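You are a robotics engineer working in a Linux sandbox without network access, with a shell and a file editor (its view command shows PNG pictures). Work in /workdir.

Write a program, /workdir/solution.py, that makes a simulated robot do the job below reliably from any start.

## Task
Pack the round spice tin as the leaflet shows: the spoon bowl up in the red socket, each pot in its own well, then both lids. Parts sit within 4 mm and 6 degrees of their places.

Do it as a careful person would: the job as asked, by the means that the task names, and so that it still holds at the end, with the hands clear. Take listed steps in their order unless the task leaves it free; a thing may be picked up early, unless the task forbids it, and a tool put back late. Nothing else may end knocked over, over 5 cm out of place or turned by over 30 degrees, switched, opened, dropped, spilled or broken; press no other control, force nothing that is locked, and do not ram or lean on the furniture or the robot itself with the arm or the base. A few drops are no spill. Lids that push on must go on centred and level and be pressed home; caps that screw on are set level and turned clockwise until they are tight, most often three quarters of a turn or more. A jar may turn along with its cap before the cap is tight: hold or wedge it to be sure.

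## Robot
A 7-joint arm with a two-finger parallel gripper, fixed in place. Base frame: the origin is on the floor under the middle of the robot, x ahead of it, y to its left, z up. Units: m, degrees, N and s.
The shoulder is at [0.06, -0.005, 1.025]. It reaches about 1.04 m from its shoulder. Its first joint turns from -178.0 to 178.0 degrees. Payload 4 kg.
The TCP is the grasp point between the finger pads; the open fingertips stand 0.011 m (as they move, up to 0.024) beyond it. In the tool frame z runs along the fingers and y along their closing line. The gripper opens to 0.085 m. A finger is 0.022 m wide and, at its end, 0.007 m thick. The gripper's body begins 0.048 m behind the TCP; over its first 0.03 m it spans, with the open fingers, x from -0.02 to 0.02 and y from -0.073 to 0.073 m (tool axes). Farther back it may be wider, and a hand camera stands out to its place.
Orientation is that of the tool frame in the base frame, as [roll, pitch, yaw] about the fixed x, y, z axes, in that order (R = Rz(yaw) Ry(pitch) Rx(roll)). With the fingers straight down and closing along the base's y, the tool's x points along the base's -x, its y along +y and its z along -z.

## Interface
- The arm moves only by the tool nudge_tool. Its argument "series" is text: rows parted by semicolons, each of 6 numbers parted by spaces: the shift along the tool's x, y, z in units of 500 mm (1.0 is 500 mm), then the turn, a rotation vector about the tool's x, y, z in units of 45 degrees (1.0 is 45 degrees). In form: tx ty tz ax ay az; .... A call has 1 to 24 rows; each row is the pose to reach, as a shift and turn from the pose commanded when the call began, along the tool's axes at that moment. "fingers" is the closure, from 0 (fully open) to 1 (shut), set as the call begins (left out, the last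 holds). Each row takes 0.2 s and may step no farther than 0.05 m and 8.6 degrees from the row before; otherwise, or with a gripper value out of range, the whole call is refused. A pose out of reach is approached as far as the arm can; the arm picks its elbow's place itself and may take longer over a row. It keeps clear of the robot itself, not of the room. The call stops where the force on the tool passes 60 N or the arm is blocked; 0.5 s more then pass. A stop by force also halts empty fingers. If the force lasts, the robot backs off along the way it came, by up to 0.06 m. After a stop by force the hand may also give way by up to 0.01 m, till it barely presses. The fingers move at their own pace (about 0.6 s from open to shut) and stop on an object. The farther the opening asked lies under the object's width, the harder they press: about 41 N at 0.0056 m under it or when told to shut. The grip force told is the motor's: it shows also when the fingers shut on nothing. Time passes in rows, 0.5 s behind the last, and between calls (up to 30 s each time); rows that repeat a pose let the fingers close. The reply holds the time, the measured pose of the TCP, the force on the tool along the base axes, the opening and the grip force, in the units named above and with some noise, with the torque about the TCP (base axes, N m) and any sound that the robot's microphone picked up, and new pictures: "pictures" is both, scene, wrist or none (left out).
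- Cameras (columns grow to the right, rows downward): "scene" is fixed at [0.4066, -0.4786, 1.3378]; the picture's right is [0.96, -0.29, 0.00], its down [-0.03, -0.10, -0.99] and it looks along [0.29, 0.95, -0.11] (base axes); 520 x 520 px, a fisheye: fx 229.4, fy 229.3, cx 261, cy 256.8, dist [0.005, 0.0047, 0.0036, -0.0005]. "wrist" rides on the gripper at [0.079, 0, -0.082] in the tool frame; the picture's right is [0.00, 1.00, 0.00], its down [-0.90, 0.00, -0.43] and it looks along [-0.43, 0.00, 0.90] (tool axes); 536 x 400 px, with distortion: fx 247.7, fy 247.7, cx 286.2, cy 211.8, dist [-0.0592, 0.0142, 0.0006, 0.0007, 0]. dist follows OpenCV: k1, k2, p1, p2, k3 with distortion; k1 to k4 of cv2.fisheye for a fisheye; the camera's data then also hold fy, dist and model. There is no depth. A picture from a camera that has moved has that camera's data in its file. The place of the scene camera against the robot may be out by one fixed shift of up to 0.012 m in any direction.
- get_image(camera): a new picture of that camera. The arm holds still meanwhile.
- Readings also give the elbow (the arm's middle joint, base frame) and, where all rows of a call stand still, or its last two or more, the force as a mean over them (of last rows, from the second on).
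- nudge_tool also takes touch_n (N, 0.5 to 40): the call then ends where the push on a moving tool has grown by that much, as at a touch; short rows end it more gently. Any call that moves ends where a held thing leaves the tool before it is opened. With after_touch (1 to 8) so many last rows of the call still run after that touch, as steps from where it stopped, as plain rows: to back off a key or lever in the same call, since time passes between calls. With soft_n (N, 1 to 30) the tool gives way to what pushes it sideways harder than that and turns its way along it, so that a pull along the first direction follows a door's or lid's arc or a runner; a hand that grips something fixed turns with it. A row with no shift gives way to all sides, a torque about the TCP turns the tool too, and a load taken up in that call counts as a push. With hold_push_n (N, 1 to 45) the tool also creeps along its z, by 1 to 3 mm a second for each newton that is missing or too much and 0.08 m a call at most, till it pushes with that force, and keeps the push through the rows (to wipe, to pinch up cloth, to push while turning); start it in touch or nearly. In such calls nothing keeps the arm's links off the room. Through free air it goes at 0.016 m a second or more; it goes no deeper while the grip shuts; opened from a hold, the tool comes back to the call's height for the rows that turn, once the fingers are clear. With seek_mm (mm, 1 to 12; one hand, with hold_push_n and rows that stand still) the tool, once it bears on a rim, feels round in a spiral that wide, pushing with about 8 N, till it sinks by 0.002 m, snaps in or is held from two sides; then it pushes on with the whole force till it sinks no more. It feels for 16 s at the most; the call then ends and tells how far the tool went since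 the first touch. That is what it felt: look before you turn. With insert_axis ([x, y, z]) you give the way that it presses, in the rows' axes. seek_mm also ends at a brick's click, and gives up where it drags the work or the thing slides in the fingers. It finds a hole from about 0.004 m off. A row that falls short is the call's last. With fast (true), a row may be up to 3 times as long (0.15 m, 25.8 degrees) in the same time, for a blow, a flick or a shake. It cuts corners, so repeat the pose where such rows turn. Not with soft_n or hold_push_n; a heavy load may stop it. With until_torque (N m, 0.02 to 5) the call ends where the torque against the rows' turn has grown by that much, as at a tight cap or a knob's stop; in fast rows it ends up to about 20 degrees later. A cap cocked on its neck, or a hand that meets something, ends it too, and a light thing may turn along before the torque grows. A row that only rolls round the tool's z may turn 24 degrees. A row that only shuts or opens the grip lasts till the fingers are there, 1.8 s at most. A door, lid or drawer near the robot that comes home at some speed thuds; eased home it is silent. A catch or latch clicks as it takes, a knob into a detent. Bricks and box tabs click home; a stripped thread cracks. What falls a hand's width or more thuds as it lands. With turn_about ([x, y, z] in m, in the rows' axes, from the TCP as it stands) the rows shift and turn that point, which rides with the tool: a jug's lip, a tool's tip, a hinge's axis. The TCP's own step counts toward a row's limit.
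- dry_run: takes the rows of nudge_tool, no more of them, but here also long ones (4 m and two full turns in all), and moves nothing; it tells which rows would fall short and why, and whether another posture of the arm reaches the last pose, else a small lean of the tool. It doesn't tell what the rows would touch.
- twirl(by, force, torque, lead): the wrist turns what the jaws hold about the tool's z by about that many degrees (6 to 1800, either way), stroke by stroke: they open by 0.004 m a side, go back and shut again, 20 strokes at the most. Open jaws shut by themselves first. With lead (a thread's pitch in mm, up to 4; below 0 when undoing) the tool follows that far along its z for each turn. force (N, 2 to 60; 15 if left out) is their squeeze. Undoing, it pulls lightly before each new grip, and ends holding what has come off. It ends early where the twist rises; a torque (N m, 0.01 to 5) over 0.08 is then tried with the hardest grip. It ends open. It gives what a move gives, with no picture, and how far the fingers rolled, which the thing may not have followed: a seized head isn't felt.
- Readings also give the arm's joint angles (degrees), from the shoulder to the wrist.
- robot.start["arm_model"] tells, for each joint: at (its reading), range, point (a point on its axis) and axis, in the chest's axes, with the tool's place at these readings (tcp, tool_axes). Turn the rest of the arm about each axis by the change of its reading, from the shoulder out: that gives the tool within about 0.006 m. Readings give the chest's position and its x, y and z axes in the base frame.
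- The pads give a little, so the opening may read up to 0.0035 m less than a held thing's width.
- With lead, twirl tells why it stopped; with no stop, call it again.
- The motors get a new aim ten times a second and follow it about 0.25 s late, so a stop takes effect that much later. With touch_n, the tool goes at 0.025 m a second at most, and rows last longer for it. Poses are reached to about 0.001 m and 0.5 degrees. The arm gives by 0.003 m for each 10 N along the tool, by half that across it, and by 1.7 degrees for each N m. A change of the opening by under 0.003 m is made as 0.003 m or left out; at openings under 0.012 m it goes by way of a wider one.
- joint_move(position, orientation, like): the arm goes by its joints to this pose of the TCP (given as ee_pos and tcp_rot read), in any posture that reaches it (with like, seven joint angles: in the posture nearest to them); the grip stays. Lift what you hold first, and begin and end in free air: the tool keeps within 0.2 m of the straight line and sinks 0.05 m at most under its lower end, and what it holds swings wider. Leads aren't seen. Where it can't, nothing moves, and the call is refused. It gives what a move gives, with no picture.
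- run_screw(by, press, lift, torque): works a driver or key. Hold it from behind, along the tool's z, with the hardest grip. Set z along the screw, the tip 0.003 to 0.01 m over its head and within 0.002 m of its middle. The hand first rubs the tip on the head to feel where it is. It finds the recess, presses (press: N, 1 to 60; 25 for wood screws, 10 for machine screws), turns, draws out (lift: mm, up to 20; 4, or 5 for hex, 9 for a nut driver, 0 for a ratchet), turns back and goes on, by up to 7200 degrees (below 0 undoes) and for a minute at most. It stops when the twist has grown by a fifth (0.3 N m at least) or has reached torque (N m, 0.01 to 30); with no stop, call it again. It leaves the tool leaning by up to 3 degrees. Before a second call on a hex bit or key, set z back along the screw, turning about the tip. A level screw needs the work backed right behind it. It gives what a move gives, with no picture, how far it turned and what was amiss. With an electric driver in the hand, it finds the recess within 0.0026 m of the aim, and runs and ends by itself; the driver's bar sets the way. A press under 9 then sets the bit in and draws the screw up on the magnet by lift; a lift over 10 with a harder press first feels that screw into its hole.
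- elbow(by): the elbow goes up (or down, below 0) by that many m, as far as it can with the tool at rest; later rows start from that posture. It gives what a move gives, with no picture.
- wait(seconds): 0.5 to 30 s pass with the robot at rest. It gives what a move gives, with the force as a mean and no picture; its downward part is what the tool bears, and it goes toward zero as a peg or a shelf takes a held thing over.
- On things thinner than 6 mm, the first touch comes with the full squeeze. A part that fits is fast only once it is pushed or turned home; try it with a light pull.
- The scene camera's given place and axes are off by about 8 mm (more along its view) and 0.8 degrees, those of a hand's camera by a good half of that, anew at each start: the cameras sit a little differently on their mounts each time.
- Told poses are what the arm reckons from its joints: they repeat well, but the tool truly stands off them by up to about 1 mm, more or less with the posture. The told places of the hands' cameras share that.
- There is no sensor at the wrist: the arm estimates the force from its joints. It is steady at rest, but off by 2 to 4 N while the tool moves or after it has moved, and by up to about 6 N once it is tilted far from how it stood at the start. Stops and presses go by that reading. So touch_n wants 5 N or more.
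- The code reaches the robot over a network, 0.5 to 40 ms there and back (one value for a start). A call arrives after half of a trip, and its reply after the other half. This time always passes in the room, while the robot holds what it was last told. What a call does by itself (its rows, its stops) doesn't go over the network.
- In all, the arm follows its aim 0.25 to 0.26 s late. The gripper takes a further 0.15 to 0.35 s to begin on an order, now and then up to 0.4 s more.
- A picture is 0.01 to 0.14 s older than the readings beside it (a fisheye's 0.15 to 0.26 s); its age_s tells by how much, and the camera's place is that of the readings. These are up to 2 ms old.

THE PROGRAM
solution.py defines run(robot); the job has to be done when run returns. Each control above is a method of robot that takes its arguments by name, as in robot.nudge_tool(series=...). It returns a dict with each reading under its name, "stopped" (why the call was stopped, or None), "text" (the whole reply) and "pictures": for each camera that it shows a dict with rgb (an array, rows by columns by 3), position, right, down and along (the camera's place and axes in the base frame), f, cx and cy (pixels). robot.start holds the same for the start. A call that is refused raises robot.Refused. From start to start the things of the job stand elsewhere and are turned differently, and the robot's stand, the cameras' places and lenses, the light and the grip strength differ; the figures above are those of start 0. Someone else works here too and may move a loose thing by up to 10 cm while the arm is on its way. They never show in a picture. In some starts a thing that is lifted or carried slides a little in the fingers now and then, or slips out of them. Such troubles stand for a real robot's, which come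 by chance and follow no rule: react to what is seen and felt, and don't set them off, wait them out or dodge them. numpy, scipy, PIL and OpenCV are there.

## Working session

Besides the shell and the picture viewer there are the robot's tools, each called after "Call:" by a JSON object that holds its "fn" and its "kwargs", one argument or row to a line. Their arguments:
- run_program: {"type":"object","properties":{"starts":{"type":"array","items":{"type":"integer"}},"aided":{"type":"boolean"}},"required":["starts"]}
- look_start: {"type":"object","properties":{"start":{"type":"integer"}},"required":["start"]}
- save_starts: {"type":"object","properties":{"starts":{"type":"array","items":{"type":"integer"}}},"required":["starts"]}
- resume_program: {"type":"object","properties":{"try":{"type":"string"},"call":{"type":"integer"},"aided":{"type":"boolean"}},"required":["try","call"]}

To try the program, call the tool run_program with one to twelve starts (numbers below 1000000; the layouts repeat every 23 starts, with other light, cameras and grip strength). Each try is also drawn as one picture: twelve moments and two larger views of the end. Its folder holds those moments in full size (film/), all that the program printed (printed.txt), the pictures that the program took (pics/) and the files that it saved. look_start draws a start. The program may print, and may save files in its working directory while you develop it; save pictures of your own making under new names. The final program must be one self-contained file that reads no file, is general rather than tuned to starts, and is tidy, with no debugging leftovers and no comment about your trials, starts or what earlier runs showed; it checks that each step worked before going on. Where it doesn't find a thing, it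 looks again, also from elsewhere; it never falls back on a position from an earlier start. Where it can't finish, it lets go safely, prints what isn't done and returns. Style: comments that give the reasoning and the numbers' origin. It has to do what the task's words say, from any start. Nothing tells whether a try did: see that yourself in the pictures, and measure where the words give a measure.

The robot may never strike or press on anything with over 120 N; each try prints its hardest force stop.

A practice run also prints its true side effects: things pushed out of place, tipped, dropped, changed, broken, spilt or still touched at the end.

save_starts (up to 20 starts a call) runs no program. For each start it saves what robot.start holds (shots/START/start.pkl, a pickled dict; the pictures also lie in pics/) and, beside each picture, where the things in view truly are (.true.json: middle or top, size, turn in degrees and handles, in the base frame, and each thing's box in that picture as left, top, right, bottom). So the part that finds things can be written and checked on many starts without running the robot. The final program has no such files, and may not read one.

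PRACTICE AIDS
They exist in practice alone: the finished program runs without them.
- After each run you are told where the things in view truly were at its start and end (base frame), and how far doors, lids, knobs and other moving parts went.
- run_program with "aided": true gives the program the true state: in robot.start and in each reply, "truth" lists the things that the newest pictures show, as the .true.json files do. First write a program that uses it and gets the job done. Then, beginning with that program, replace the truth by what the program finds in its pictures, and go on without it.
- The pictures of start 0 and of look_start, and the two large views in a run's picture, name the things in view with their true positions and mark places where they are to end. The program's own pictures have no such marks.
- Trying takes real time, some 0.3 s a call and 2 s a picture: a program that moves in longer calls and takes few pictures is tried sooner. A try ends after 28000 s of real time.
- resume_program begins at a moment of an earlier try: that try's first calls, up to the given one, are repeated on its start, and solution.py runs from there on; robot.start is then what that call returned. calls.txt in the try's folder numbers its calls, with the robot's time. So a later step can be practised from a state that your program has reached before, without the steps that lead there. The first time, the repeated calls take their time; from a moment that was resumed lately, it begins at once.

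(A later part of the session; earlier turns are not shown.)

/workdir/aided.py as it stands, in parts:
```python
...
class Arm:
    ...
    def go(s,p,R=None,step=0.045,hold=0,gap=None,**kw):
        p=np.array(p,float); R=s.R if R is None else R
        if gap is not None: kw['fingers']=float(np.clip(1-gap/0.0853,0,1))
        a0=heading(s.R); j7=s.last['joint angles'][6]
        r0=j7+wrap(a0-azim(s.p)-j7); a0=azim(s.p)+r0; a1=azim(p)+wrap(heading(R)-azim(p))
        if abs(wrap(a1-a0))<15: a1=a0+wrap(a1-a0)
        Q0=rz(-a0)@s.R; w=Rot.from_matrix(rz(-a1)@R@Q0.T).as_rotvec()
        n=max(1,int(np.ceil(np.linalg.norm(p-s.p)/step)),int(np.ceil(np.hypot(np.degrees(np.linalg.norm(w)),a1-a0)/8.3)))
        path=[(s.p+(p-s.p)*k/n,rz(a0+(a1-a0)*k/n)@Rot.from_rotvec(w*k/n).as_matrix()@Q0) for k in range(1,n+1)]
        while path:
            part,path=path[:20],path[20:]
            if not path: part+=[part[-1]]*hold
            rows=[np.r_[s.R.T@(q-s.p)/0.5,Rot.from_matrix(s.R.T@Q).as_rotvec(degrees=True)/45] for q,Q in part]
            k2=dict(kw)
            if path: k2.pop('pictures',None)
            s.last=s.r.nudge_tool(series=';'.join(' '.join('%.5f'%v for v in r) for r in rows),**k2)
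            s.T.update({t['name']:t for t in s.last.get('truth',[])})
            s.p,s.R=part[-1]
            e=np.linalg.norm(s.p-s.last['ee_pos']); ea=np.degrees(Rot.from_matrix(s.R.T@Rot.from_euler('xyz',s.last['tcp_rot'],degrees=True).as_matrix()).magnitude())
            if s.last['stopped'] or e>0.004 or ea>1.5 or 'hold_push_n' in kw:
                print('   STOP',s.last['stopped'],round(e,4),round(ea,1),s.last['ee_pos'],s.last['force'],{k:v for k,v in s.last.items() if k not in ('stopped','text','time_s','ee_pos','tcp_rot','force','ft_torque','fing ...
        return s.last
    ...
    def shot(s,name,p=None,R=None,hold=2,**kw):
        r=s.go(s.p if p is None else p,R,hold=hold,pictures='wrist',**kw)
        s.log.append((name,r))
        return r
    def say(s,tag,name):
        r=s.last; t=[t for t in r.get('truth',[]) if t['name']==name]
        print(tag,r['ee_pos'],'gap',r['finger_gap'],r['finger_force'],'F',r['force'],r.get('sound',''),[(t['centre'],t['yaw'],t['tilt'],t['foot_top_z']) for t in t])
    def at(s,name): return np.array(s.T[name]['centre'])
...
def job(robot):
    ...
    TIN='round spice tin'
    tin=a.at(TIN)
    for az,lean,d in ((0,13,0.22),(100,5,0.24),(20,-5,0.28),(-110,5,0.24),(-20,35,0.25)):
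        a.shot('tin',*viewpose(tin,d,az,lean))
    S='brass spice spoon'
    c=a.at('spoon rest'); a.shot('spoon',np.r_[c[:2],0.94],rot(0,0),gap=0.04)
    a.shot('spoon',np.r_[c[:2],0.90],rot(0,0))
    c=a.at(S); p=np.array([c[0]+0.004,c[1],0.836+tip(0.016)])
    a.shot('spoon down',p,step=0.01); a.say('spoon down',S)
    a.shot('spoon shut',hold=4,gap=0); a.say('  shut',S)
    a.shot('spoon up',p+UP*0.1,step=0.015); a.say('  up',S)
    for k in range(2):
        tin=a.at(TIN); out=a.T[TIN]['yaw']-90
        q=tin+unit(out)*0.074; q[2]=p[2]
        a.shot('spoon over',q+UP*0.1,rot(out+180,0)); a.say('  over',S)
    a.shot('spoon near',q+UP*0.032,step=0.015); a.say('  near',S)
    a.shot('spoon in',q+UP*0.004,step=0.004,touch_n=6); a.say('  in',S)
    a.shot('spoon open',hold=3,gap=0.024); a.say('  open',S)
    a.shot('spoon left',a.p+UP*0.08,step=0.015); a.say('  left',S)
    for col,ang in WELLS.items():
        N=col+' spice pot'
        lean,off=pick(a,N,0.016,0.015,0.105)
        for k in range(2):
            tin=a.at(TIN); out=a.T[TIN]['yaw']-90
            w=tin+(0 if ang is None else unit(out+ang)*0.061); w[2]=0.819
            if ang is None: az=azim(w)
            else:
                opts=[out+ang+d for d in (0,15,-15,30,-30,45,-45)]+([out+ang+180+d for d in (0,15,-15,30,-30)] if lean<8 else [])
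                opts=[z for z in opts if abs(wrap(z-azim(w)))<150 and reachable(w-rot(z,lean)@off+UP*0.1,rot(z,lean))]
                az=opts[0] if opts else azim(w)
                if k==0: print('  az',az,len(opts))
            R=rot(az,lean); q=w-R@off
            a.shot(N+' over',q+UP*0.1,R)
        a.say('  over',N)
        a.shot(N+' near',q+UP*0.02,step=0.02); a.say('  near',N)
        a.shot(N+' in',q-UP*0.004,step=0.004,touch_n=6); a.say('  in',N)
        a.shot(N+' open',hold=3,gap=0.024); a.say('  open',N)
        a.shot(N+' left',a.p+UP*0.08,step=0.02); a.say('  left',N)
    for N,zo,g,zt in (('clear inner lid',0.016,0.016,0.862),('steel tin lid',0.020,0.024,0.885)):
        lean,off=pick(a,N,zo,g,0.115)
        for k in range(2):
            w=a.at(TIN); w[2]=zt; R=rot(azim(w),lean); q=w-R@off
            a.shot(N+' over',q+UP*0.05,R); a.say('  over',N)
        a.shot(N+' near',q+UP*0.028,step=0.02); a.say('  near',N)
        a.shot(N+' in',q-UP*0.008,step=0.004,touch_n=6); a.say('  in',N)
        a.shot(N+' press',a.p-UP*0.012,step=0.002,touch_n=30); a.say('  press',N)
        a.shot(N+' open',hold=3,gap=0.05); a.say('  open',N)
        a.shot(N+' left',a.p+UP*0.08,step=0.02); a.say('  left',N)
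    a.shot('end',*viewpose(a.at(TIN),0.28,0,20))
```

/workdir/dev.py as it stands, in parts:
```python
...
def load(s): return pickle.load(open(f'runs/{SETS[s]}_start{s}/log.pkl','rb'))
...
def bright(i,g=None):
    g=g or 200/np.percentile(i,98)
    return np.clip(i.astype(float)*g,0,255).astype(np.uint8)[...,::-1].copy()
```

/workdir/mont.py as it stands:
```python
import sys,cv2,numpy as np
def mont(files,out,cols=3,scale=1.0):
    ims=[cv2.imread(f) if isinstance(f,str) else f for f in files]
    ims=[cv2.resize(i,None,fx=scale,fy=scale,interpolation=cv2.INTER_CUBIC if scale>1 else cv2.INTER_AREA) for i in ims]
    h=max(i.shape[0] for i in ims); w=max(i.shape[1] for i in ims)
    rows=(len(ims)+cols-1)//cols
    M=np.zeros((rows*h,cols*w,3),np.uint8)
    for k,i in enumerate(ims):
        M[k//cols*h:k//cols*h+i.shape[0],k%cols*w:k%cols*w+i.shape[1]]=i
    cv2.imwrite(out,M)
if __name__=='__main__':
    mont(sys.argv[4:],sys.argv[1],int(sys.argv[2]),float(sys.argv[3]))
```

View /workdir/runs/008_start0/film.png

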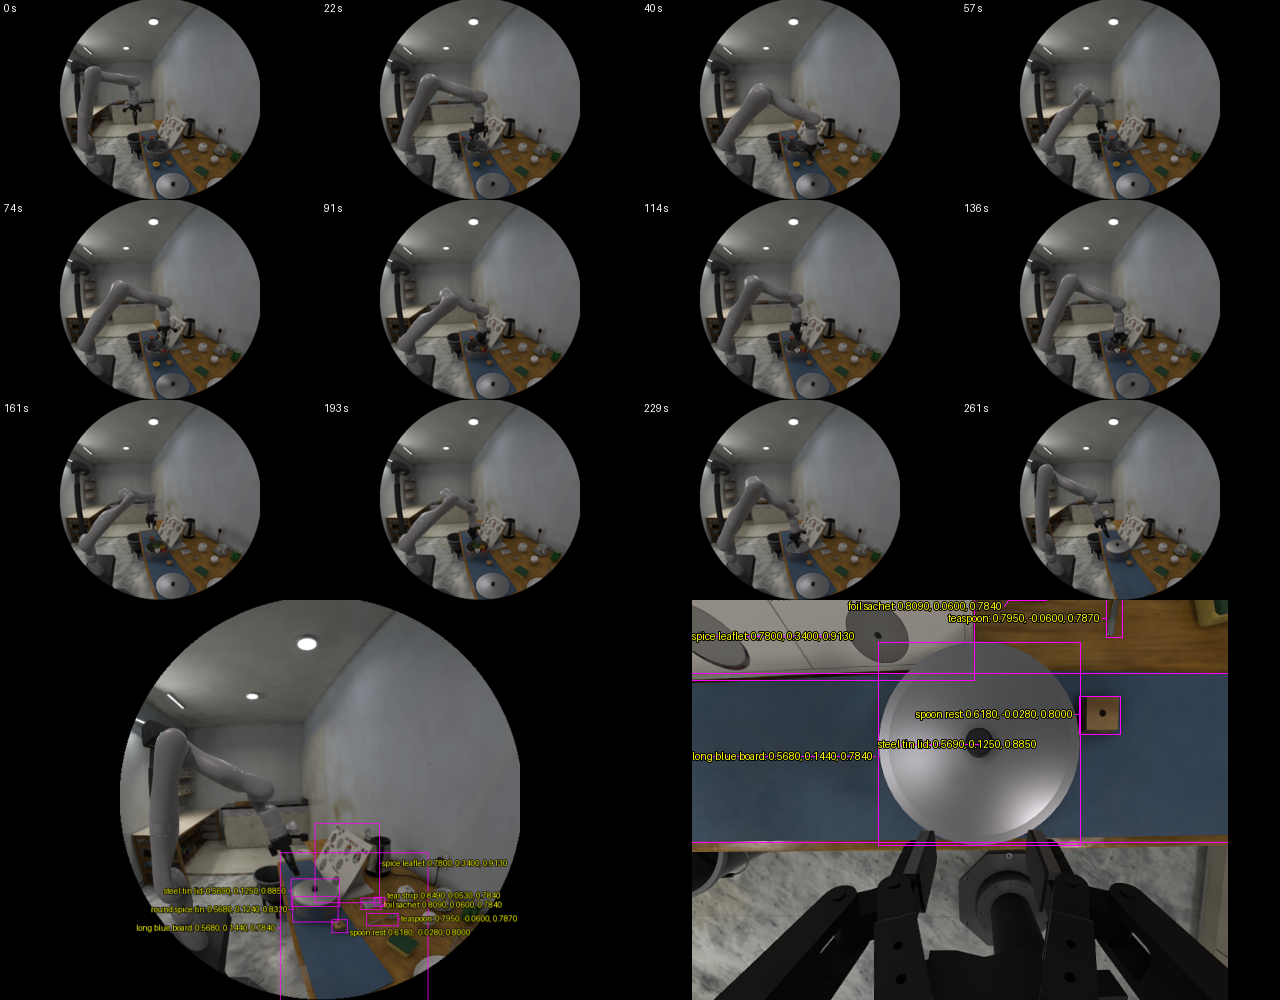

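```bash
cd /workdir; python3 - <<'E'
from dev import *
L=pickle.load(open('runs/008_start0/log.pkl','rb'))
want=['spoon down','spoon up','spoon over','spoon near','spoon left','red spice pot hover','red spice pot down','red spice pot up','red spice pot near','white spice pot over','black spice pot over','black spice pot near','clear inner lid over','clear inner lid left','steel tin lid up','steel tin lid near']
D=dict(L); ims=[]
for w in want:
    i=bright(D[w]['pictures']['wrist']['rgb']); cv2.putText(i,w,(5,390),0,0.6,(0,255,255)); ims.append(i)
mont(ims,'v/a.png',4,0.92)
s=open('aided.py').read()
s=s.replace("        print(tag,r['ee_pos']","        if t and tag.strip() in ('up','over','near','shut'):\n            o=Rot.from_euler('xyz',r['tcp_rot'],degrees=True).inv().apply(np.array(t[0]['centre'])-r['ee_pos'])\n            if tag.strip()!='shut' and (np.linalg.norm(o-s.o)>0.0016 or t[0]['tilt']>2): print('SLIP',name,tag,r['time_s'],((o-s.o)*1000).round(1),t[0]['tilt'],r['finger_gap'])\n            s.o=o\n        if tag.strip()=='left' and t and (t[0]['tilt']>2 or round(t[0]['foot_top_z'][0]*1000) not in (793,853,867)): print('BAD',t)\n        if not t and tag.strip() in ('up','over','near'): print('GONE',name,tag,r['finger_gap'])\n        open('full.txt','a').write(' '.join(map(str,(tag,r['ee_pos']")
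s=s.replace("t['foot_top_z']) for t in t])","t['foot_top_z']) for t in t])))+'\\n')")
s=s.replace("print('   STOP',","0 and print('   STOP',").replace("if k==0: print('  az',az,len(opts))","if not opts: print('no az',N)")
s=s.replace("a.shot(N+' press',a.p-UP*0.012,step=0.002,touch_n=30)","a.shot(N+' press',a.p-UP*0.004,step=0.002,touch_n=30)")
open('aided.py','w').write(s); open('solution.py','w').write(s)
E
```

```text
(no output)
```

View /workdir/v/a.png

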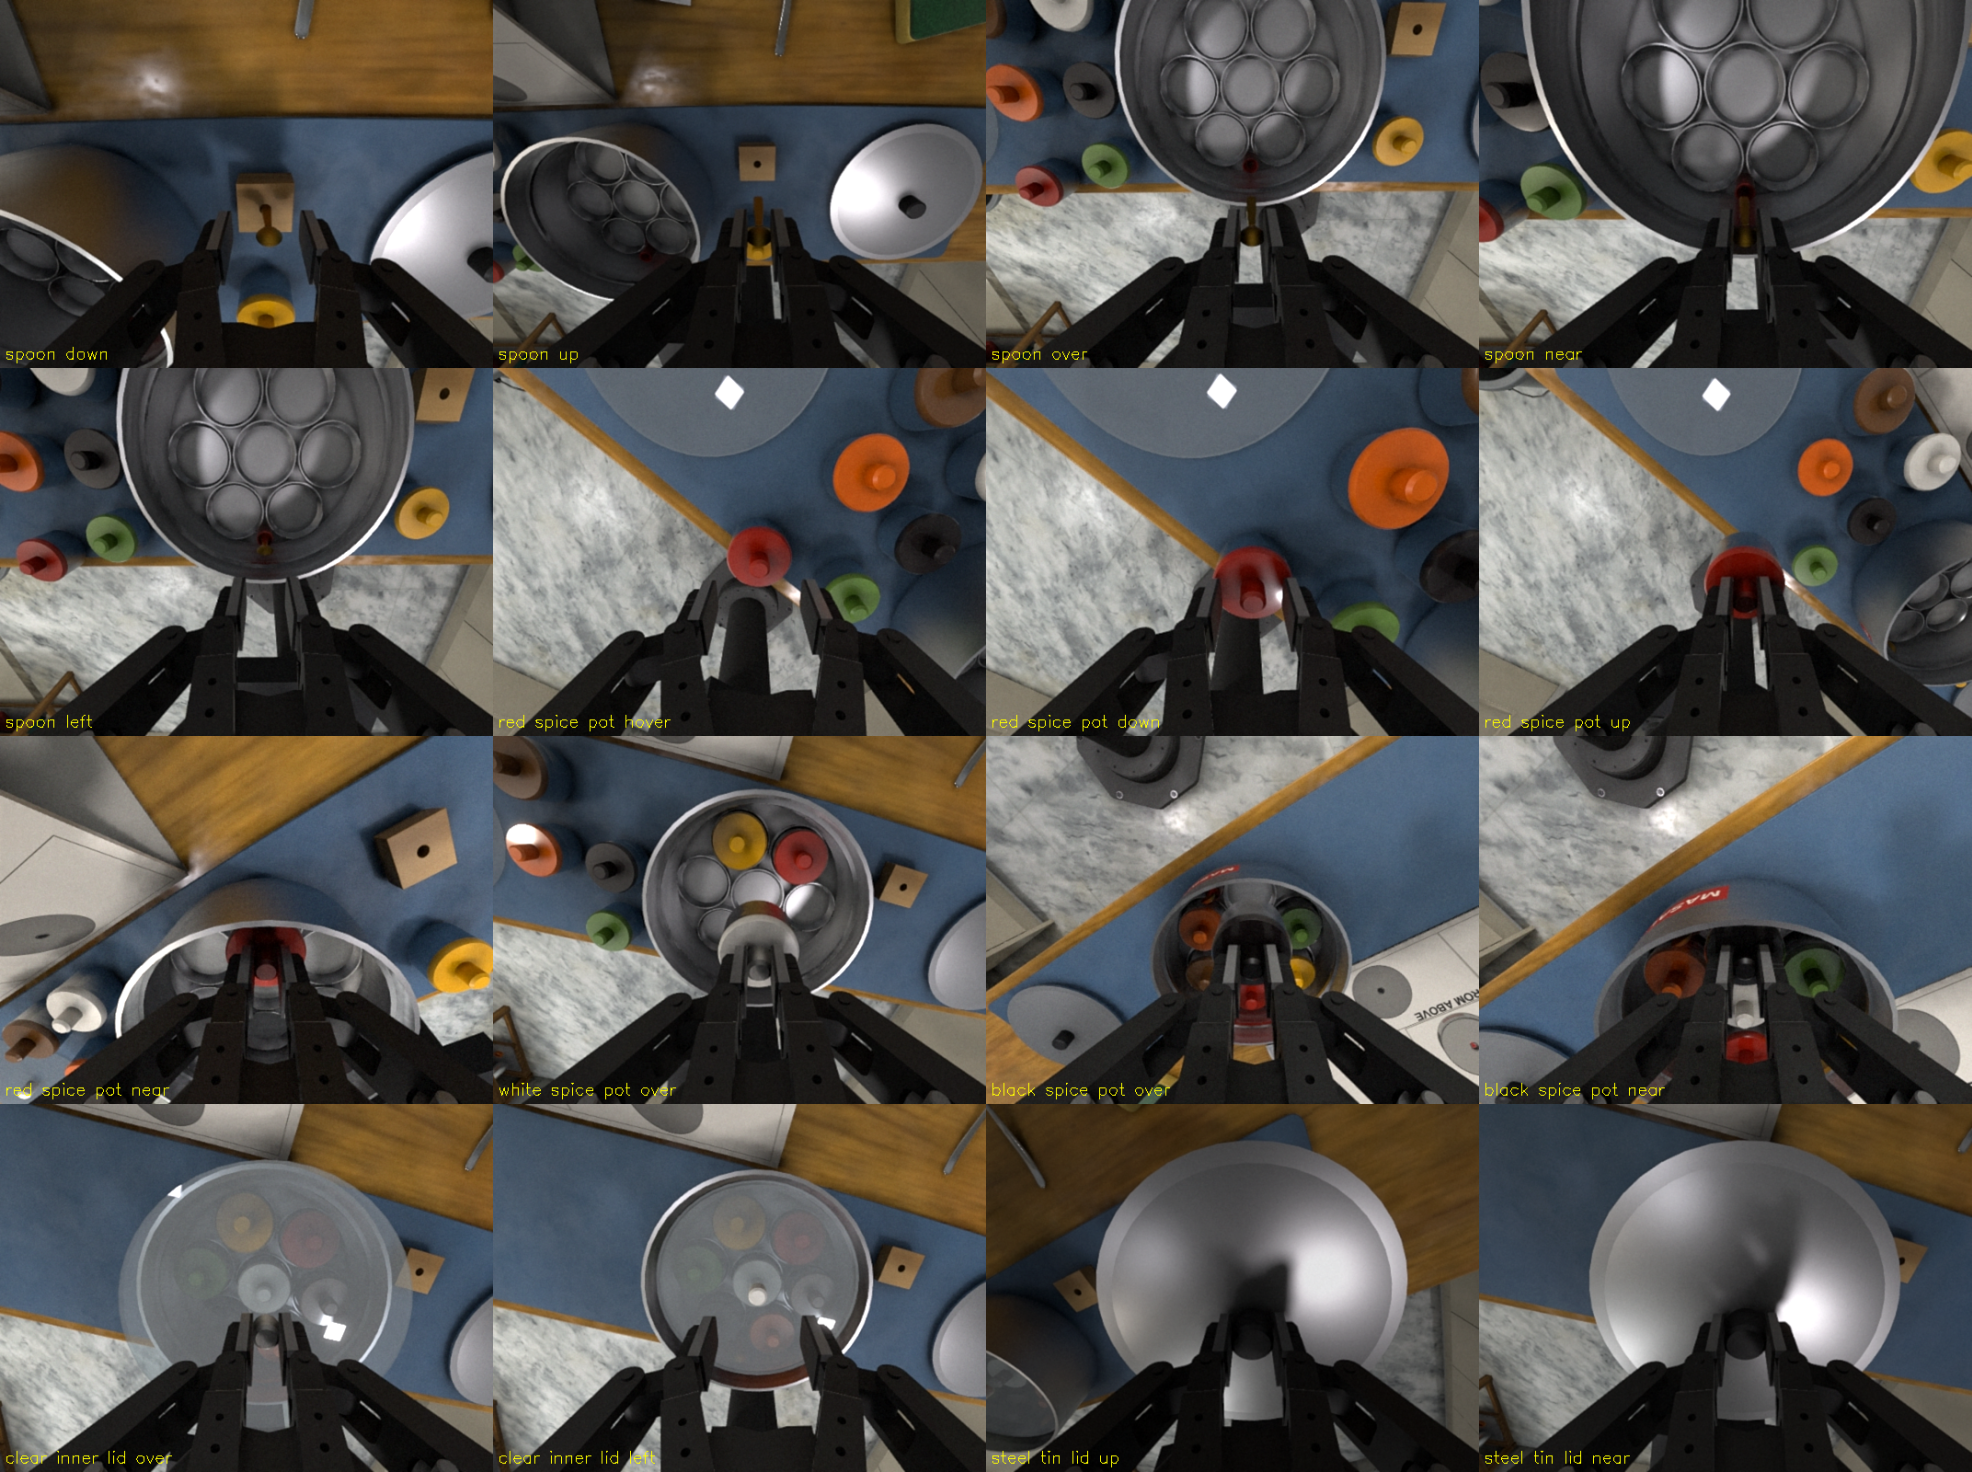

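Call:
{"fn": "run_program", "kwargs": {
  "starts": [1,2,3,4,5,6,8,9,11,16],
  "aided": true
}}

```text
start 1: the program ran to its end; ended at 253 s after 131 calls; force stops 0; side effects: none; picture: runs/009_start1/film.png
truly, at the start (base frame, m): round spice tin middle [0.624, 0.078, 0.832], turned -94.0 degrees; white spice pot middle [0.742, 0.229, 0.816], turned -90.0 degrees; yellow spice pot middle [0.632, -0.12, 0.816], turned 96.0 degrees; red spice pot middle [0.598, 0.306, 0.816], turned -90.0 degrees; green spice pot middle [0.594, 0.229, 0.816], turned -90.0 degrees; brown spice pot middle [0.738, 0.306, 0.816], turned -90.0 degrees; black spice pot middle [0.668, 0.224, 0.816], turned -90.0 degrees; orange spice pot middle [0.668, 0.301, 0.816], turned -90.0 degrees; brass spice spoon middle [0.718, -0.079, 0.822], turned -90.0 degrees; clear inner lid middle [0.668, 0.454, 0.798], turned -90.0 degrees; steel tin lid middle [0.668, -0.321, 0.807], turned 74.0 degrees
truly, at the end (base frame, m): round spice tin middle [0.624, 0.078, 0.832], turned -94.0 degrees; steel tin lid middle [0.625, 0.078, 0.887], turned 110.0 degrees; long blue board middle [0.668, 0.094, 0.784], turned -90.0 degrees; spoon rest middle [0.718, -0.078, 0.8], turned -90.0 degrees; spice leaflet middle [0.88, 0.29, 0.913], turned -90.0 degrees; foil sachet middle [0.909, 0.009, 0.784], turned -99.0 degrees
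truly, parts that move: dial turns from 0 (shut) to 355 (open) degrees: 0 at the start, 0 to 0 on the way, 0 at the end; kettle lid turns from 0 (shut) to 82 (open) degrees: -0 at the start, -0 to -0 on the way, -0 at the end
SLIP brass spice spoon   up 39.8 [1.  0.1 0. ] 3 0.0159
SLIP brass spice spoon   over 42.0 [-0.6 -0.2 -0.2] 3 0.0159
SLIP brass spice spoon   over 43.1 [-0.2 -0.2 -0.1] 3 0.0159
SLIP brass spice spoon   near 45.0 [ 0.3  0.1 -0.3] 3 0.0159
BAD [{'name': 'brass spice spoon', 'centre': [0.547, 0.083, 0.822], 'size': [0.016, 0.005, 0.058], 'yaw': -94.0, 'tilt': 4, 'foot_top_z': [0.792, 0.851]}]

start 2: the program ran to its end; ended at 260 s after 132 calls; force stops 0; side effects: none; picture: runs/009_start2/film.png
truly, at the start (base frame, m): round spice tin middle [0.53, 0.195, 0.832], turned 86.0 degrees; white spice pot middle [0.642, 0.329, 0.816], turned -90.0 degrees; yellow spice pot middle [0.518, 0.022, 0.816], turned -90.0 degrees; red spice pot middle [0.498, 0.406, 0.816], turned -90.0 degrees; green spice pot middle [0.494, 0.329, 0.816], turned -90.0 degrees; brown spice pot middle [0.638, 0.406, 0.816], turned -90.0 degrees; black spice pot middle [0.568, 0.324, 0.816], turned -90.0 degrees; orange spice pot middle [0.568, 0.401, 0.816], turned -90.0 degrees; brass spice spoon middle [0.618, 0.021, 0.822], turned -90.0 degrees; clear inner lid middle [0.568, 0.554, 0.798], turned -90.0 degrees; steel tin lid middle [0.525, -0.15, 0.807], turned -157.0 degrees; long blue board middle [0.568, 0.194, 0.784], turned -90.0 degrees
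truly, at the end (base frame, m): round spice tin middle [0.53, 0.195, 0.832], turned 86.0 degrees; steel tin lid middle [0.531, 0.195, 0.886], turned -117.0 degrees; long blue board middle [0.568, 0.194, 0.784], turned -90.0 degrees; spoon rest middle [0.618, 0.022, 0.8], turned -90.0 degrees; spice leaflet middle [0.78, 0.39, 0.913], turned -90.0 degrees; foil sachet middle [0.809, 0.11, 0.784], turned -99.0 degrees
truly, parts that move: kettle lid turns from 0 (shut) to 82 (open) degrees: -0 at the start, -0 to -0 on the way, -0 at the end
SLIP brass spice spoon   near 51.2 [-0.8 -1.6 -0.6] 5 0.0155
BAD [{'name': 'brass spice spoon', 'centre': [0.587, 0.204, 0.808], 'size': [0.016, 0.005, 0.058], 'yaw': 56.0, 'tilt': 122, 'foot_top_z': [0.79, 0.826]}]
BAD [{'name': 'orange spice pot', 'centre': [0.582, 0.228, 0.826], 'size': [0.051, 0.051, 0.055], 'yaw': -98.0, 'tilt': 17, 'foot_top_z': [0.791, 0.861]}]

start 3: the program ran to its end; ended at 259 s after 131 calls; force stops 0; side effects: none; picture: runs/009_start3/film.png
truly, at the start (base frame, m): round spice tin middle [0.573, 0.175, 0.832], turned 3.0 degrees; white spice pot middle [0.692, 0.329, 0.816], turned -90.0 degrees; yellow spice pot middle [0.528, 0.02, 0.816], turned -95.0 degrees; red spice pot middle [0.548, 0.406, 0.816], turned -90.0 degrees; green spice pot middle [0.544, 0.329, 0.816], turned -90.0 degrees; brown spice pot middle [0.688, 0.406, 0.816], turned -90.0 degrees; black spice pot middle [0.618, 0.324, 0.816], turned -90.0 degrees; orange spice pot middle [0.618, 0.401, 0.816], turned -90.0 degrees; brass spice spoon middle [0.668, 0.021, 0.822], turned -90.0 degrees; clear inner lid middle [0.618, 0.554, 0.798], turned -90.0 degrees; steel tin lid middle [0.603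, -0.206, 0.807], turned 106.0 degrees; spoon rest middle [0.668, 0.022, 0.8], turned -90.0 degrees
truly, at the end (base frame, m): round spice tin middle [0.573, 0.175, 0.832], turned 3.0 degrees; steel tin lid middle [0.573, 0.175, 0.886], turned 145.0 degrees; long blue board middle [0.618, 0.194, 0.784], turned -90.0 degrees; spoon rest middle [0.668, 0.022, 0.8], turned -90.0 degrees; spice leaflet middle [0.83, 0.39, 0.913], turned -90.0 degrees; foil sachet middle [0.859, 0.11, 0.784], turned -99.0 degrees
truly, parts that move: kettle switch turns from 0 (shut) to 14 (open) degrees: -0 at the start, -0 to -0 on the way, -0 at the end; kettle lid turns from 0 (shut) to 82 (open) degrees: -0 at the start, -0 to -0 on the way, -0 at the end; dial turns from 0 (shut) to 355 (open) degrees: 0 at the start, 0 to 0 on the way, 0 at the end
SLIP brass spice spoon   over 45.2 [-0.  -1.6 -0.5] 3 0.016
SLIP brass spice spoon   over 46.3 [ 0.  -0.1 -0.1] 3 0.016
SLIP brass spice spoon   near 48.2 [-0.9  0.6  0.1] 3 0.016
BAD [{'name': 'brass spice spoon', 'centre': [0.578, 0.097, 0.822], 'size': [0.016, 0.005, 0.058], 'yaw': 3.0, 'tilt': 3, 'foot_top_z': [0.793, 0.851]}]

start 4: the program ran to its end; ended at 260 s after 133 calls; force stops 0; side effects: none; picture: runs/009_start4/film.png
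truly, at the start (base frame, m): round spice tin middle [0.668, 0.024, 0.832], turned -90.0 degrees; white spice pot middle [0.742, 0.179, 0.816], turned -90.0 degrees; yellow spice pot middle [0.568, -0.119, 0.816], turned 16.0 degrees; red spice pot middle [0.598, 0.256, 0.816], turned -90.0 degrees; green spice pot middle [0.594, 0.179, 0.816], turned -90.0 degrees; brown spice pot middle [0.738, 0.256, 0.816], turned -90.0 degrees; black spice pot middle [0.668, 0.174, 0.816], turned -90.0 degrees; orange spice pot middle [0.668, 0.251, 0.816], turned -90.0 degrees; brass spice spoon middle [0.718, -0.129, 0.822], turned -90.0 degrees; clear inner lid middle [0.668, 0.404, 0.798], turned -90.0 degrees; steel tin lid middle [0.644, -0.339, 0.807], turned -71.0 degrees; spoon rest middle [0.718, -0.128, 0.8], turned -90.0 degrees; long blue board middle [0.668, 0.044, 0.784], turned -90.0 degrees
truly, at the end (base frame, m): round spice tin middle [0.668, 0.024, 0.832], turned -90.0 degrees; brown spice pot middle [0.742, 0.259, 0.816], turned -85.0 degrees; steel tin lid middle [0.669, 0.024, 0.887], turned -38.0 degrees; long blue board middle [0.668, 0.044, 0.784], turned -90.0 degrees; spoon rest middle [0.718, -0.128, 0.8], turned -90.0 degrees; spice leaflet middle [0.88, 0.24, 0.913], turned -90.0 degrees; foil sachet middle [0.909, -0.041, 0.784], turned -99.0 degrees; teaspoon middle [0.895, -0.16, 0.787], turned -8.0 degrees
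truly, parts that move: kettle lid turns from 0 (shut) to 82 (open) degrees: -0 at the start, -0 to -0 on the way, -0 at the end; dial turns from 0 (shut) to 355 (open) degrees: 0 at the start, 0 to 0 on the way, 0 at the end
SLIP brass spice spoon   near 46.9 [ 0.2 -1.5 -0.5] 4 0.0156
BAD [{'name': 'brass spice spoon', 'centre': [0.59, 0.023, 0.822], 'size': [0.016, 0.005, 0.058], 'yaw': -94.0, 'tilt': 4, 'foot_top_z': [0.793, 0.851]}]
SLIP yellow spice pot   over 87.3 [ 0.7 -0.1  1.9] 1 0.0148
SLIP brown spice pot   up 123.9 [-7.4 -0.2 89. ] 0 0.0
SLIP brown spice pot   over 128.8 [-300.1  -73.   -27.3] 0 0.0
SLIP brown spice pot   near 130.6 [ 10.8  -0.4 -79.6] 0 0.0
BAD [{'name': 'brown spice pot', 'centre': [0.742, 0.259, 0.816], 'size': [0.051, 0.051, 0.055], 'yaw': -85.0, 'tilt': 0, 'foot_top_z': [0.789, 0.844]}]
BAD [{'name': 'steel tin lid', 'centre': [0.669, 0.024, 0.887], 'size': [0.194, 0.194, 0.036], 'yaw': -38.0, 'tilt': 0, 'foot_top_z': [0.869, 0.906]}]

start 5: the program ran to its end; ended at 255 s after 132 calls; force stops 0; side effects: none; picture: runs/009_start5/film.png
truly, at the start (base frame, m): round spice tin middle [0.618, 0.124, 0.832], turned -90.0 degrees; white spice pot middle [0.692, 0.279, 0.816], turned -90.0 degrees; yellow spice pot middle [0.538, -0.057, 0.816], turned -95.0 degrees; red spice pot middle [0.548, 0.356, 0.816], turned -90.0 degrees; green spice pot middle [0.519, 0.284, 0.816], turned -88.0 degrees; brown spice pot middle [0.688, 0.356, 0.816], turned -90.0 degrees; black spice pot middle [0.618, 0.274, 0.816], turned -90.0 degrees; orange spice pot middle [0.618, 0.351, 0.816], turned -90.0 degrees; clear inner lid middle [0.618, 0.504, 0.798], turned -90.0 degrees; steel tin lid middle [0.599,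 -0.226, 0.807], turned -11.0 degrees
truly, at the end (base frame, m): round spice tin middle [0.618, 0.124, 0.832], turned -90.0 degrees; steel tin lid middle [0.619, 0.124, 0.885], turned 24.0 degrees; long blue board middle [0.618, 0.144, 0.784], turned -90.0 degrees; spoon rest middle [0.668, -0.028, 0.8], turned -90.0 degrees; spice leaflet middle [0.83, 0.34, 0.913], turned -90.0 degrees; foil sachet middle [0.859, 0.06, 0.784], turned -99.0 degrees; tear strip middle [0.899, 0.053, 0.784], turned -99.0 degrees; teaspoon middle [0.845, -0.06, 0.787], turned -8.0 degrees
truly, parts that move: kettle lid turns from 0 (shut) to 82 (open) degrees: -0 at the start, -0 to -0 on the way, -0 at the end; dial turns from 0 (shut) to 355 (open) degrees: 0 at the start, 0 to 0 on the way, 0 at the end

start 6: the program ran to its end; ended at 263 s after 136 calls; force stops 0; side effects: none; picture: runs/009_start6/film.png
truly, at the start (base frame, m): round spice tin middle [0.668, 0.024, 0.832], turned -90.0 degrees; white spice pot middle [0.742, 0.179, 0.816], turned -90.0 degrees; yellow spice pot middle [0.769, -0.159, 0.816], turned -84.0 degrees; red spice pot middle [0.598, 0.256, 0.816], turned -90.0 degrees; green spice pot middle [0.594, 0.179, 0.816], turned -90.0 degrees; brown spice pot middle [0.738, 0.256, 0.816], turned -90.0 degrees; black spice pot middle [0.668, 0.174, 0.816], turned -90.0 degrees; orange spice pot middle [0.668, 0.251, 0.816], turned -90.0 degrees; brass spice spoon middle [0.718, -0.129, 0.822], turned -90.0 degrees; clear inner lid middle [0.668, 0.404, 0.798], turned -90.0 degrees; steel tin lid middle [0.67, -0.341, 0.807], turned -10.0 degrees; long blue board middle [0.668, 0.044, 0.784], turned -90.0 degrees
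truly, at the end (base frame, m): round spice tin middle [0.668, 0.024, 0.832], turned -90.0 degrees; white spice pot middle [0.742, 0.177, 0.816], turned -85.0 degrees; yellow spice pot middle [0.816, 0.008, 0.805], turned -81.0 degrees; clear inner lid middle [0.667, 0.404, 0.798], turned -89.0 degrees; steel tin lid middle [0.668, 0.024, 0.885], turned 22.0 degrees; long blue board middle [0.668, 0.044, 0.784], turned -90.0 degrees; spoon rest middle [0.718, -0.128, 0.8], turned -90.0 degrees; spice leaflet middle [0.88, 0.24, 0.913], turned -90.0 degrees; foil sachet middle [0.909, -0.041, 0.784], turned -99.0 degrees; teaspoon middle [0.895, -0.16, 0.787], turned -8.0 degrees
truly, parts that move: dial turns from 0 (shut) to 355 (open) degrees: 0 at the start, 0 to 0 on the way, 0 at the end; kettle lid turns from 0 (shut) to 82 (open) degrees: -0 at the start, -0 to -0 on the way, -0 at the end
BAD [{'name': 'brass spice spoon', 'centre': [0.59, 0.023, 0.822], 'size': [0.016, 0.005, 0.058], 'yaw': -89.0, 'tilt': 3, 'foot_top_z': [0.793, 0.851]}]
SLIP yellow spice pot   up 85.2 [ 43.  -31.9  95.9] 88 0.0
SLIP yellow spice pot   over 88.4 [ -0.4 120.   25.7] 89 0.0
SLIP yellow spice pot   near 90.1 [ 10.7  -0.1 -79.5] 89 0.0
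BAD [{'name': 'yellow spice pot', 'centre': [0.816, 0.008, 0.805], 'size': [0.051, 0.051, 0.055], 'yaw': -81.0, 'tilt': 89, 'foot_top_z': [0.776, 0.834]}]
SLIP white spice pot   up 104.4 [-5.2  1.7 73.4] 0 0.0
SLIP white spice pot   over 107.3 [  78.8 -151.4   36. ] 0 0.0
SLIP white spice pot   near 109.0 [  5.1   0.  -80.1] 0 0.0
BAD [{'name': 'white spice pot', 'centre': [0.742, 0.177, 0.816], 'size': [0.051, 0.051, 0.055], 'yaw': -85.0, 'tilt': 0, 'foot_top_z': [0.789, 0.844]}]
MOVED green spice pot [0.594 0.179 0.816] [0.592 0.242 0.816]
SLIP clear inner lid   up 224.3 [-17.   -1.3 115.5] 0 0.0
SLIP clear inner lid   over 227.1 [  18.4 -377.9    2.9] 0 0.0
SLIP clear inner lid   near 229.5 [  3.    0.3 -21.9] 0 0.0
BAD [{'name': 'clear inner lid', 'centre': [0.667, 0.404, 0.798], 'size': [0.184, 0.184, 0.019], 'yaw': -89.0, 'tilt': 0, 'foot_top_z': [0.789, 0.808]}]

start 8: the program ran to its end; ended at 257 s after 131 calls; force stops 0; side effects: none; picture: runs/009_start8/film.png
truly, at the start (base frame, m): round spice tin middle [0.618, 0.174, 0.832], turned -90.0 degrees; white spice pot middle [0.692, 0.329, 0.816], turned -90.0 degrees; yellow spice pot middle [0.77, 0.082, 0.807], turned 97.0 degrees; red spice pot middle [0.548, 0.406, 0.816], turned -90.0 degrees; green spice pot middle [0.544, 0.329, 0.816], turned -90.0 degrees; brown spice pot middle [0.688, 0.406, 0.816], turned -90.0 degrees; black spice pot middle [0.618, 0.324, 0.816], turned -90.0 degrees; orange spice pot middle [0.618, 0.401, 0.816], turned -90.0 degrees; clear inner lid middle [0.594, 0.601, 0.798], turned -7.0 degrees; steel tin lid middle [0.645, -0.176, 0.807], turned -2.0 degrees
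truly, at the end (base frame, m): round spice tin middle [0.618, 0.174, 0.832], turned -90.0 degrees; steel tin lid middle [0.619, 0.174, 0.885], turned 32.0 degrees; long blue board middle [0.618, 0.194, 0.784], turned -90.0 degrees; spoon rest middle [0.668, 0.022, 0.8], turned -90.0 degrees; spice leaflet middle [0.83, 0.39, 0.913], turned -90.0 degrees; foil sachet middle [0.859, 0.11, 0.784], turned -99.0 degrees; teaspoon middle [0.845, -0.01, 0.787], turned -8.0 degrees
truly, parts that move: kettle lid turns from 0 (shut) to 82 (open) degrees: -0 at the start, -0 to -0 on the way, -0 at the end; dial turns from 0 (shut) to 355 (open) degrees: 0 at the start, 0 to 0 on the way, 0 at the end
SLIP brass spice spoon   up 40.7 [ 0.3  0.8 -0.3] 4 0.016
SLIP brass spice spoon   over 42.6 [-0.1 -0.   0.3] 4 0.016
SLIP brass spice spoon   over 43.8 [ 0.1 -0.1  0.2] 4 0.016
SLIP brass spice spoon   near 45.7 [ 0.4 -0.7 -0.1] 4 0.016
BAD [{'name': 'brass spice spoon', 'centre': [0.54, 0.173, 0.822], 'size': [0.016, 0.005, 0.058], 'yaw': -90.0, 'tilt': 3, 'foot_top_z': [0.793, 0.851]}]

start 9: the program ran to its end; ended at 257 s after 131 calls; force stops 0; side effects: none; picture: runs/009_start9/film.png
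truly, at the start (base frame, m): round spice tin middle [0.568, 0.174, 0.832], turned -90.0 degrees; white spice pot middle [0.642, 0.329, 0.816], turned -90.0 degrees; yellow spice pot middle [0.518, 0.022, 0.816], turned -90.0 degrees; red spice pot middle [0.474, 0.432, 0.816], turned -170.0 degrees; green spice pot middle [0.471, 0.324, 0.816], turned -81.0 degrees; brown spice pot middle [0.638, 0.406, 0.816], turned -90.0 degrees; black spice pot middle [0.724, 0.069, 0.807], turned -159.0 degrees; orange spice pot middle [0.568, 0.401, 0.816], turned -90.0 degrees; clear inner lid middle [0.568, 0.554, 0.798], turned -90.0 degrees; steel tin lid middle [0.552, -0.219, 0.807], turned -92.0 degrees; long blue board middle [0.568, 0.194, 0.784], turned -90.0 degrees; spoon rest middle [0.618, 0.022, 0.8], turned -90.0 degrees
truly, at the end (base frame, m): round spice tin middle [0.568, 0.174, 0.832], turned -90.0 degrees; steel tin lid middle [0.569, 0.175, 0.885], turned -49.0 degrees; long blue board middle [0.568, 0.194, 0.784], turned -90.0 degrees; spoon rest middle [0.618, 0.022, 0.8], turned -90.0 degrees; spice leaflet middle [0.78, 0.39, 0.913], turned -90.0 degrees; foil sachet middle [0.809, 0.11, 0.784], turned -99.0 degrees; teaspoon middle [0.795, -0.01, 0.787], turned -8.0 degrees
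truly, parts that move: kettle lid turns from 0 (shut) to 82 (open) degrees: -0 at the start, -0 to -0 on the way, -0 at the end; dial turns from 0 (shut) to 355 (open) degrees: 0 at the start, 0 to 0 on the way, 0 at the end

start 11: the program ran to its end; ended at 261 s after 134 calls; force stops 0; side effects: none; picture: runs/009_start11/film.png
truly, at the start (base frame, m): round spice tin middle [0.668, 0.124, 0.832], turned -90.0 degrees; white spice pot middle [0.742, 0.279, 0.816], turned -90.0 degrees; yellow spice pot middle [0.587, -0.005, 0.816], turned 111.0 degrees; red spice pot middle [0.598, 0.356, 0.816], turned -90.0 degrees; green spice pot middle [0.594, 0.279, 0.816], turned -90.0 degrees; brown spice pot middle [0.738, 0.356, 0.816], turned -90.0 degrees; black spice pot middle [0.668, 0.274, 0.816], turned -90.0 degrees; orange spice pot middle [0.668, 0.351, 0.816], turned -90.0 degrees; brass spice spoon middle [0.718, -0.029, 0.822], turned -90.0 degrees; clear inner lid middle [0.623, 0.541, 0.798], turned -52.0 degrees; steel tin lid middle [0.663, -0.274, 0.807], turned -148.0 degrees; long blue board middle [0.668, 0.144, 0.784], turned -90.0 degrees; spoon rest middle [0.718, -0.028, 0.8], turned -90.0 degrees
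truly, at the end (base frame, m): round spice tin middle [0.668, 0.124, 0.832], turned -90.0 degrees; steel tin lid middle [0.668, 0.123, 0.887], turned -112.0 degrees; long blue board middle [0.668, 0.144, 0.784], turned -90.0 degrees; spoon rest middle [0.718, -0.028, 0.8], turned -90.0 degrees; spice leaflet middle [0.88, 0.34, 0.913], turned -90.0 degrees; foil sachet middle [0.909, 0.059, 0.784], turned -99.0 degrees; teaspoon middle [0.895, -0.06, 0.787], turned -8.0 degrees
truly, parts that move: kettle lid turns from 0 (shut) to 82 (open) degrees: -0 at the start, -0 to -0 on the way, -0 at the end; dial turns from 0 (shut) to 355 (open) degrees: 0 at the start, 0 to 0 on the way, 0 at the end
BAD [{'name': 'brass spice spoon', 'centre': [0.59, 0.123, 0.822], 'size': [0.016, 0.005, 0.058], 'yaw': -90.0, 'tilt': 3, 'foot_top_z': [0.793, 0.851]}]
no az yellow spice pot
no az yellow spice pot
MOVED green spice pot [0.594 0.279 0.816] [0.59  0.365 0.816]
BAD [{'name': 'steel tin lid', 'centre': [0.668, 0.123, 0.887], 'size': [0.194, 0.194, 0.036], 'yaw': -112.0, 'tilt': 0, 'foot_top_z': [0.868, 0.905]}]

start 16: the program ran to its end; ended at 259 s after 134 calls; force stops 0; side effects: none; picture: runs/009_start16/film.png
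truly, at the start (base frame, m): round spice tin middle [0.568, 0.224, 0.832], turned -90.0 degrees; white spice pot middle [0.716, 0.175, 0.807], turned -38.0 degrees; yellow spice pot middle [0.709, 0.051, 0.809], turned 77.0 degrees; red spice pot middle [0.498, 0.456, 0.816], turned -90.0 degrees; green spice pot middle [0.467, 0.377, 0.816], turned -103.0 degrees; brown spice pot middle [0.625, 0.414, 0.816], turned 78.0 degrees; black spice pot middle [0.568, 0.374, 0.816], turned -90.0 degrees; orange spice pot middle [0.568, 0.451, 0.816], turned -90.0 degrees; brass spice spoon middle [0.618, 0.071, 0.822], turned -90.0 degrees; clear inner lid middle [0.568, 0.604, 0.798], turned -90.0 degrees; steel tin lid middle [0.557, -0.153, 0.807], turned 112.0 degrees
truly, at the end (base frame, m): round spice tin middle [0.568, 0.224, 0.832], turned -90.0 degrees; steel tin lid middle [0.567, 0.224, 0.885], turned 152.0 degrees; long blue board middle [0.568, 0.244, 0.784], turned -90.0 degrees; spoon rest middle [0.618, 0.072, 0.8], turned -90.0 degrees; spice leaflet middle [0.78, 0.44, 0.913], turned -90.0 degrees; foil sachet middle [0.809, 0.16, 0.784], turned -99.0 degrees; teaspoon middle [0.795, 0.04, 0.787], turned -8.0 degrees
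truly, parts that move: dial turns from 0 (shut) to 355 (open) degrees: 0 at the start, 0 to 0 on the way, 0 at the end; kettle switch turns from 0 (shut) to 14 (open) degrees: -0 at the start, -0 to -0 on the way, -0 at the end
BAD [{'name': 'brass spice spoon', 'centre': [0.49, 0.223, 0.822], 'size': [0.016, 0.005, 0.058], 'yaw': -90.0, 'tilt': 3, 'foot_top_z': [0.793, 0.851]}]
MOVED red spice pot [0.498 0.456 0.816] [0.512 0.429 0.816]
SLIP yellow spice pot   up 86.6 [-0.5  0.7 -0.3] 5 0.015
SLIP yellow spice pot   over 89.6 [-1.2 -0.6  0.9] 3 0.015
SLIP yellow spice pot   near 91.3 [ 0.3 -0.2 -0.2] 3 0.015
```

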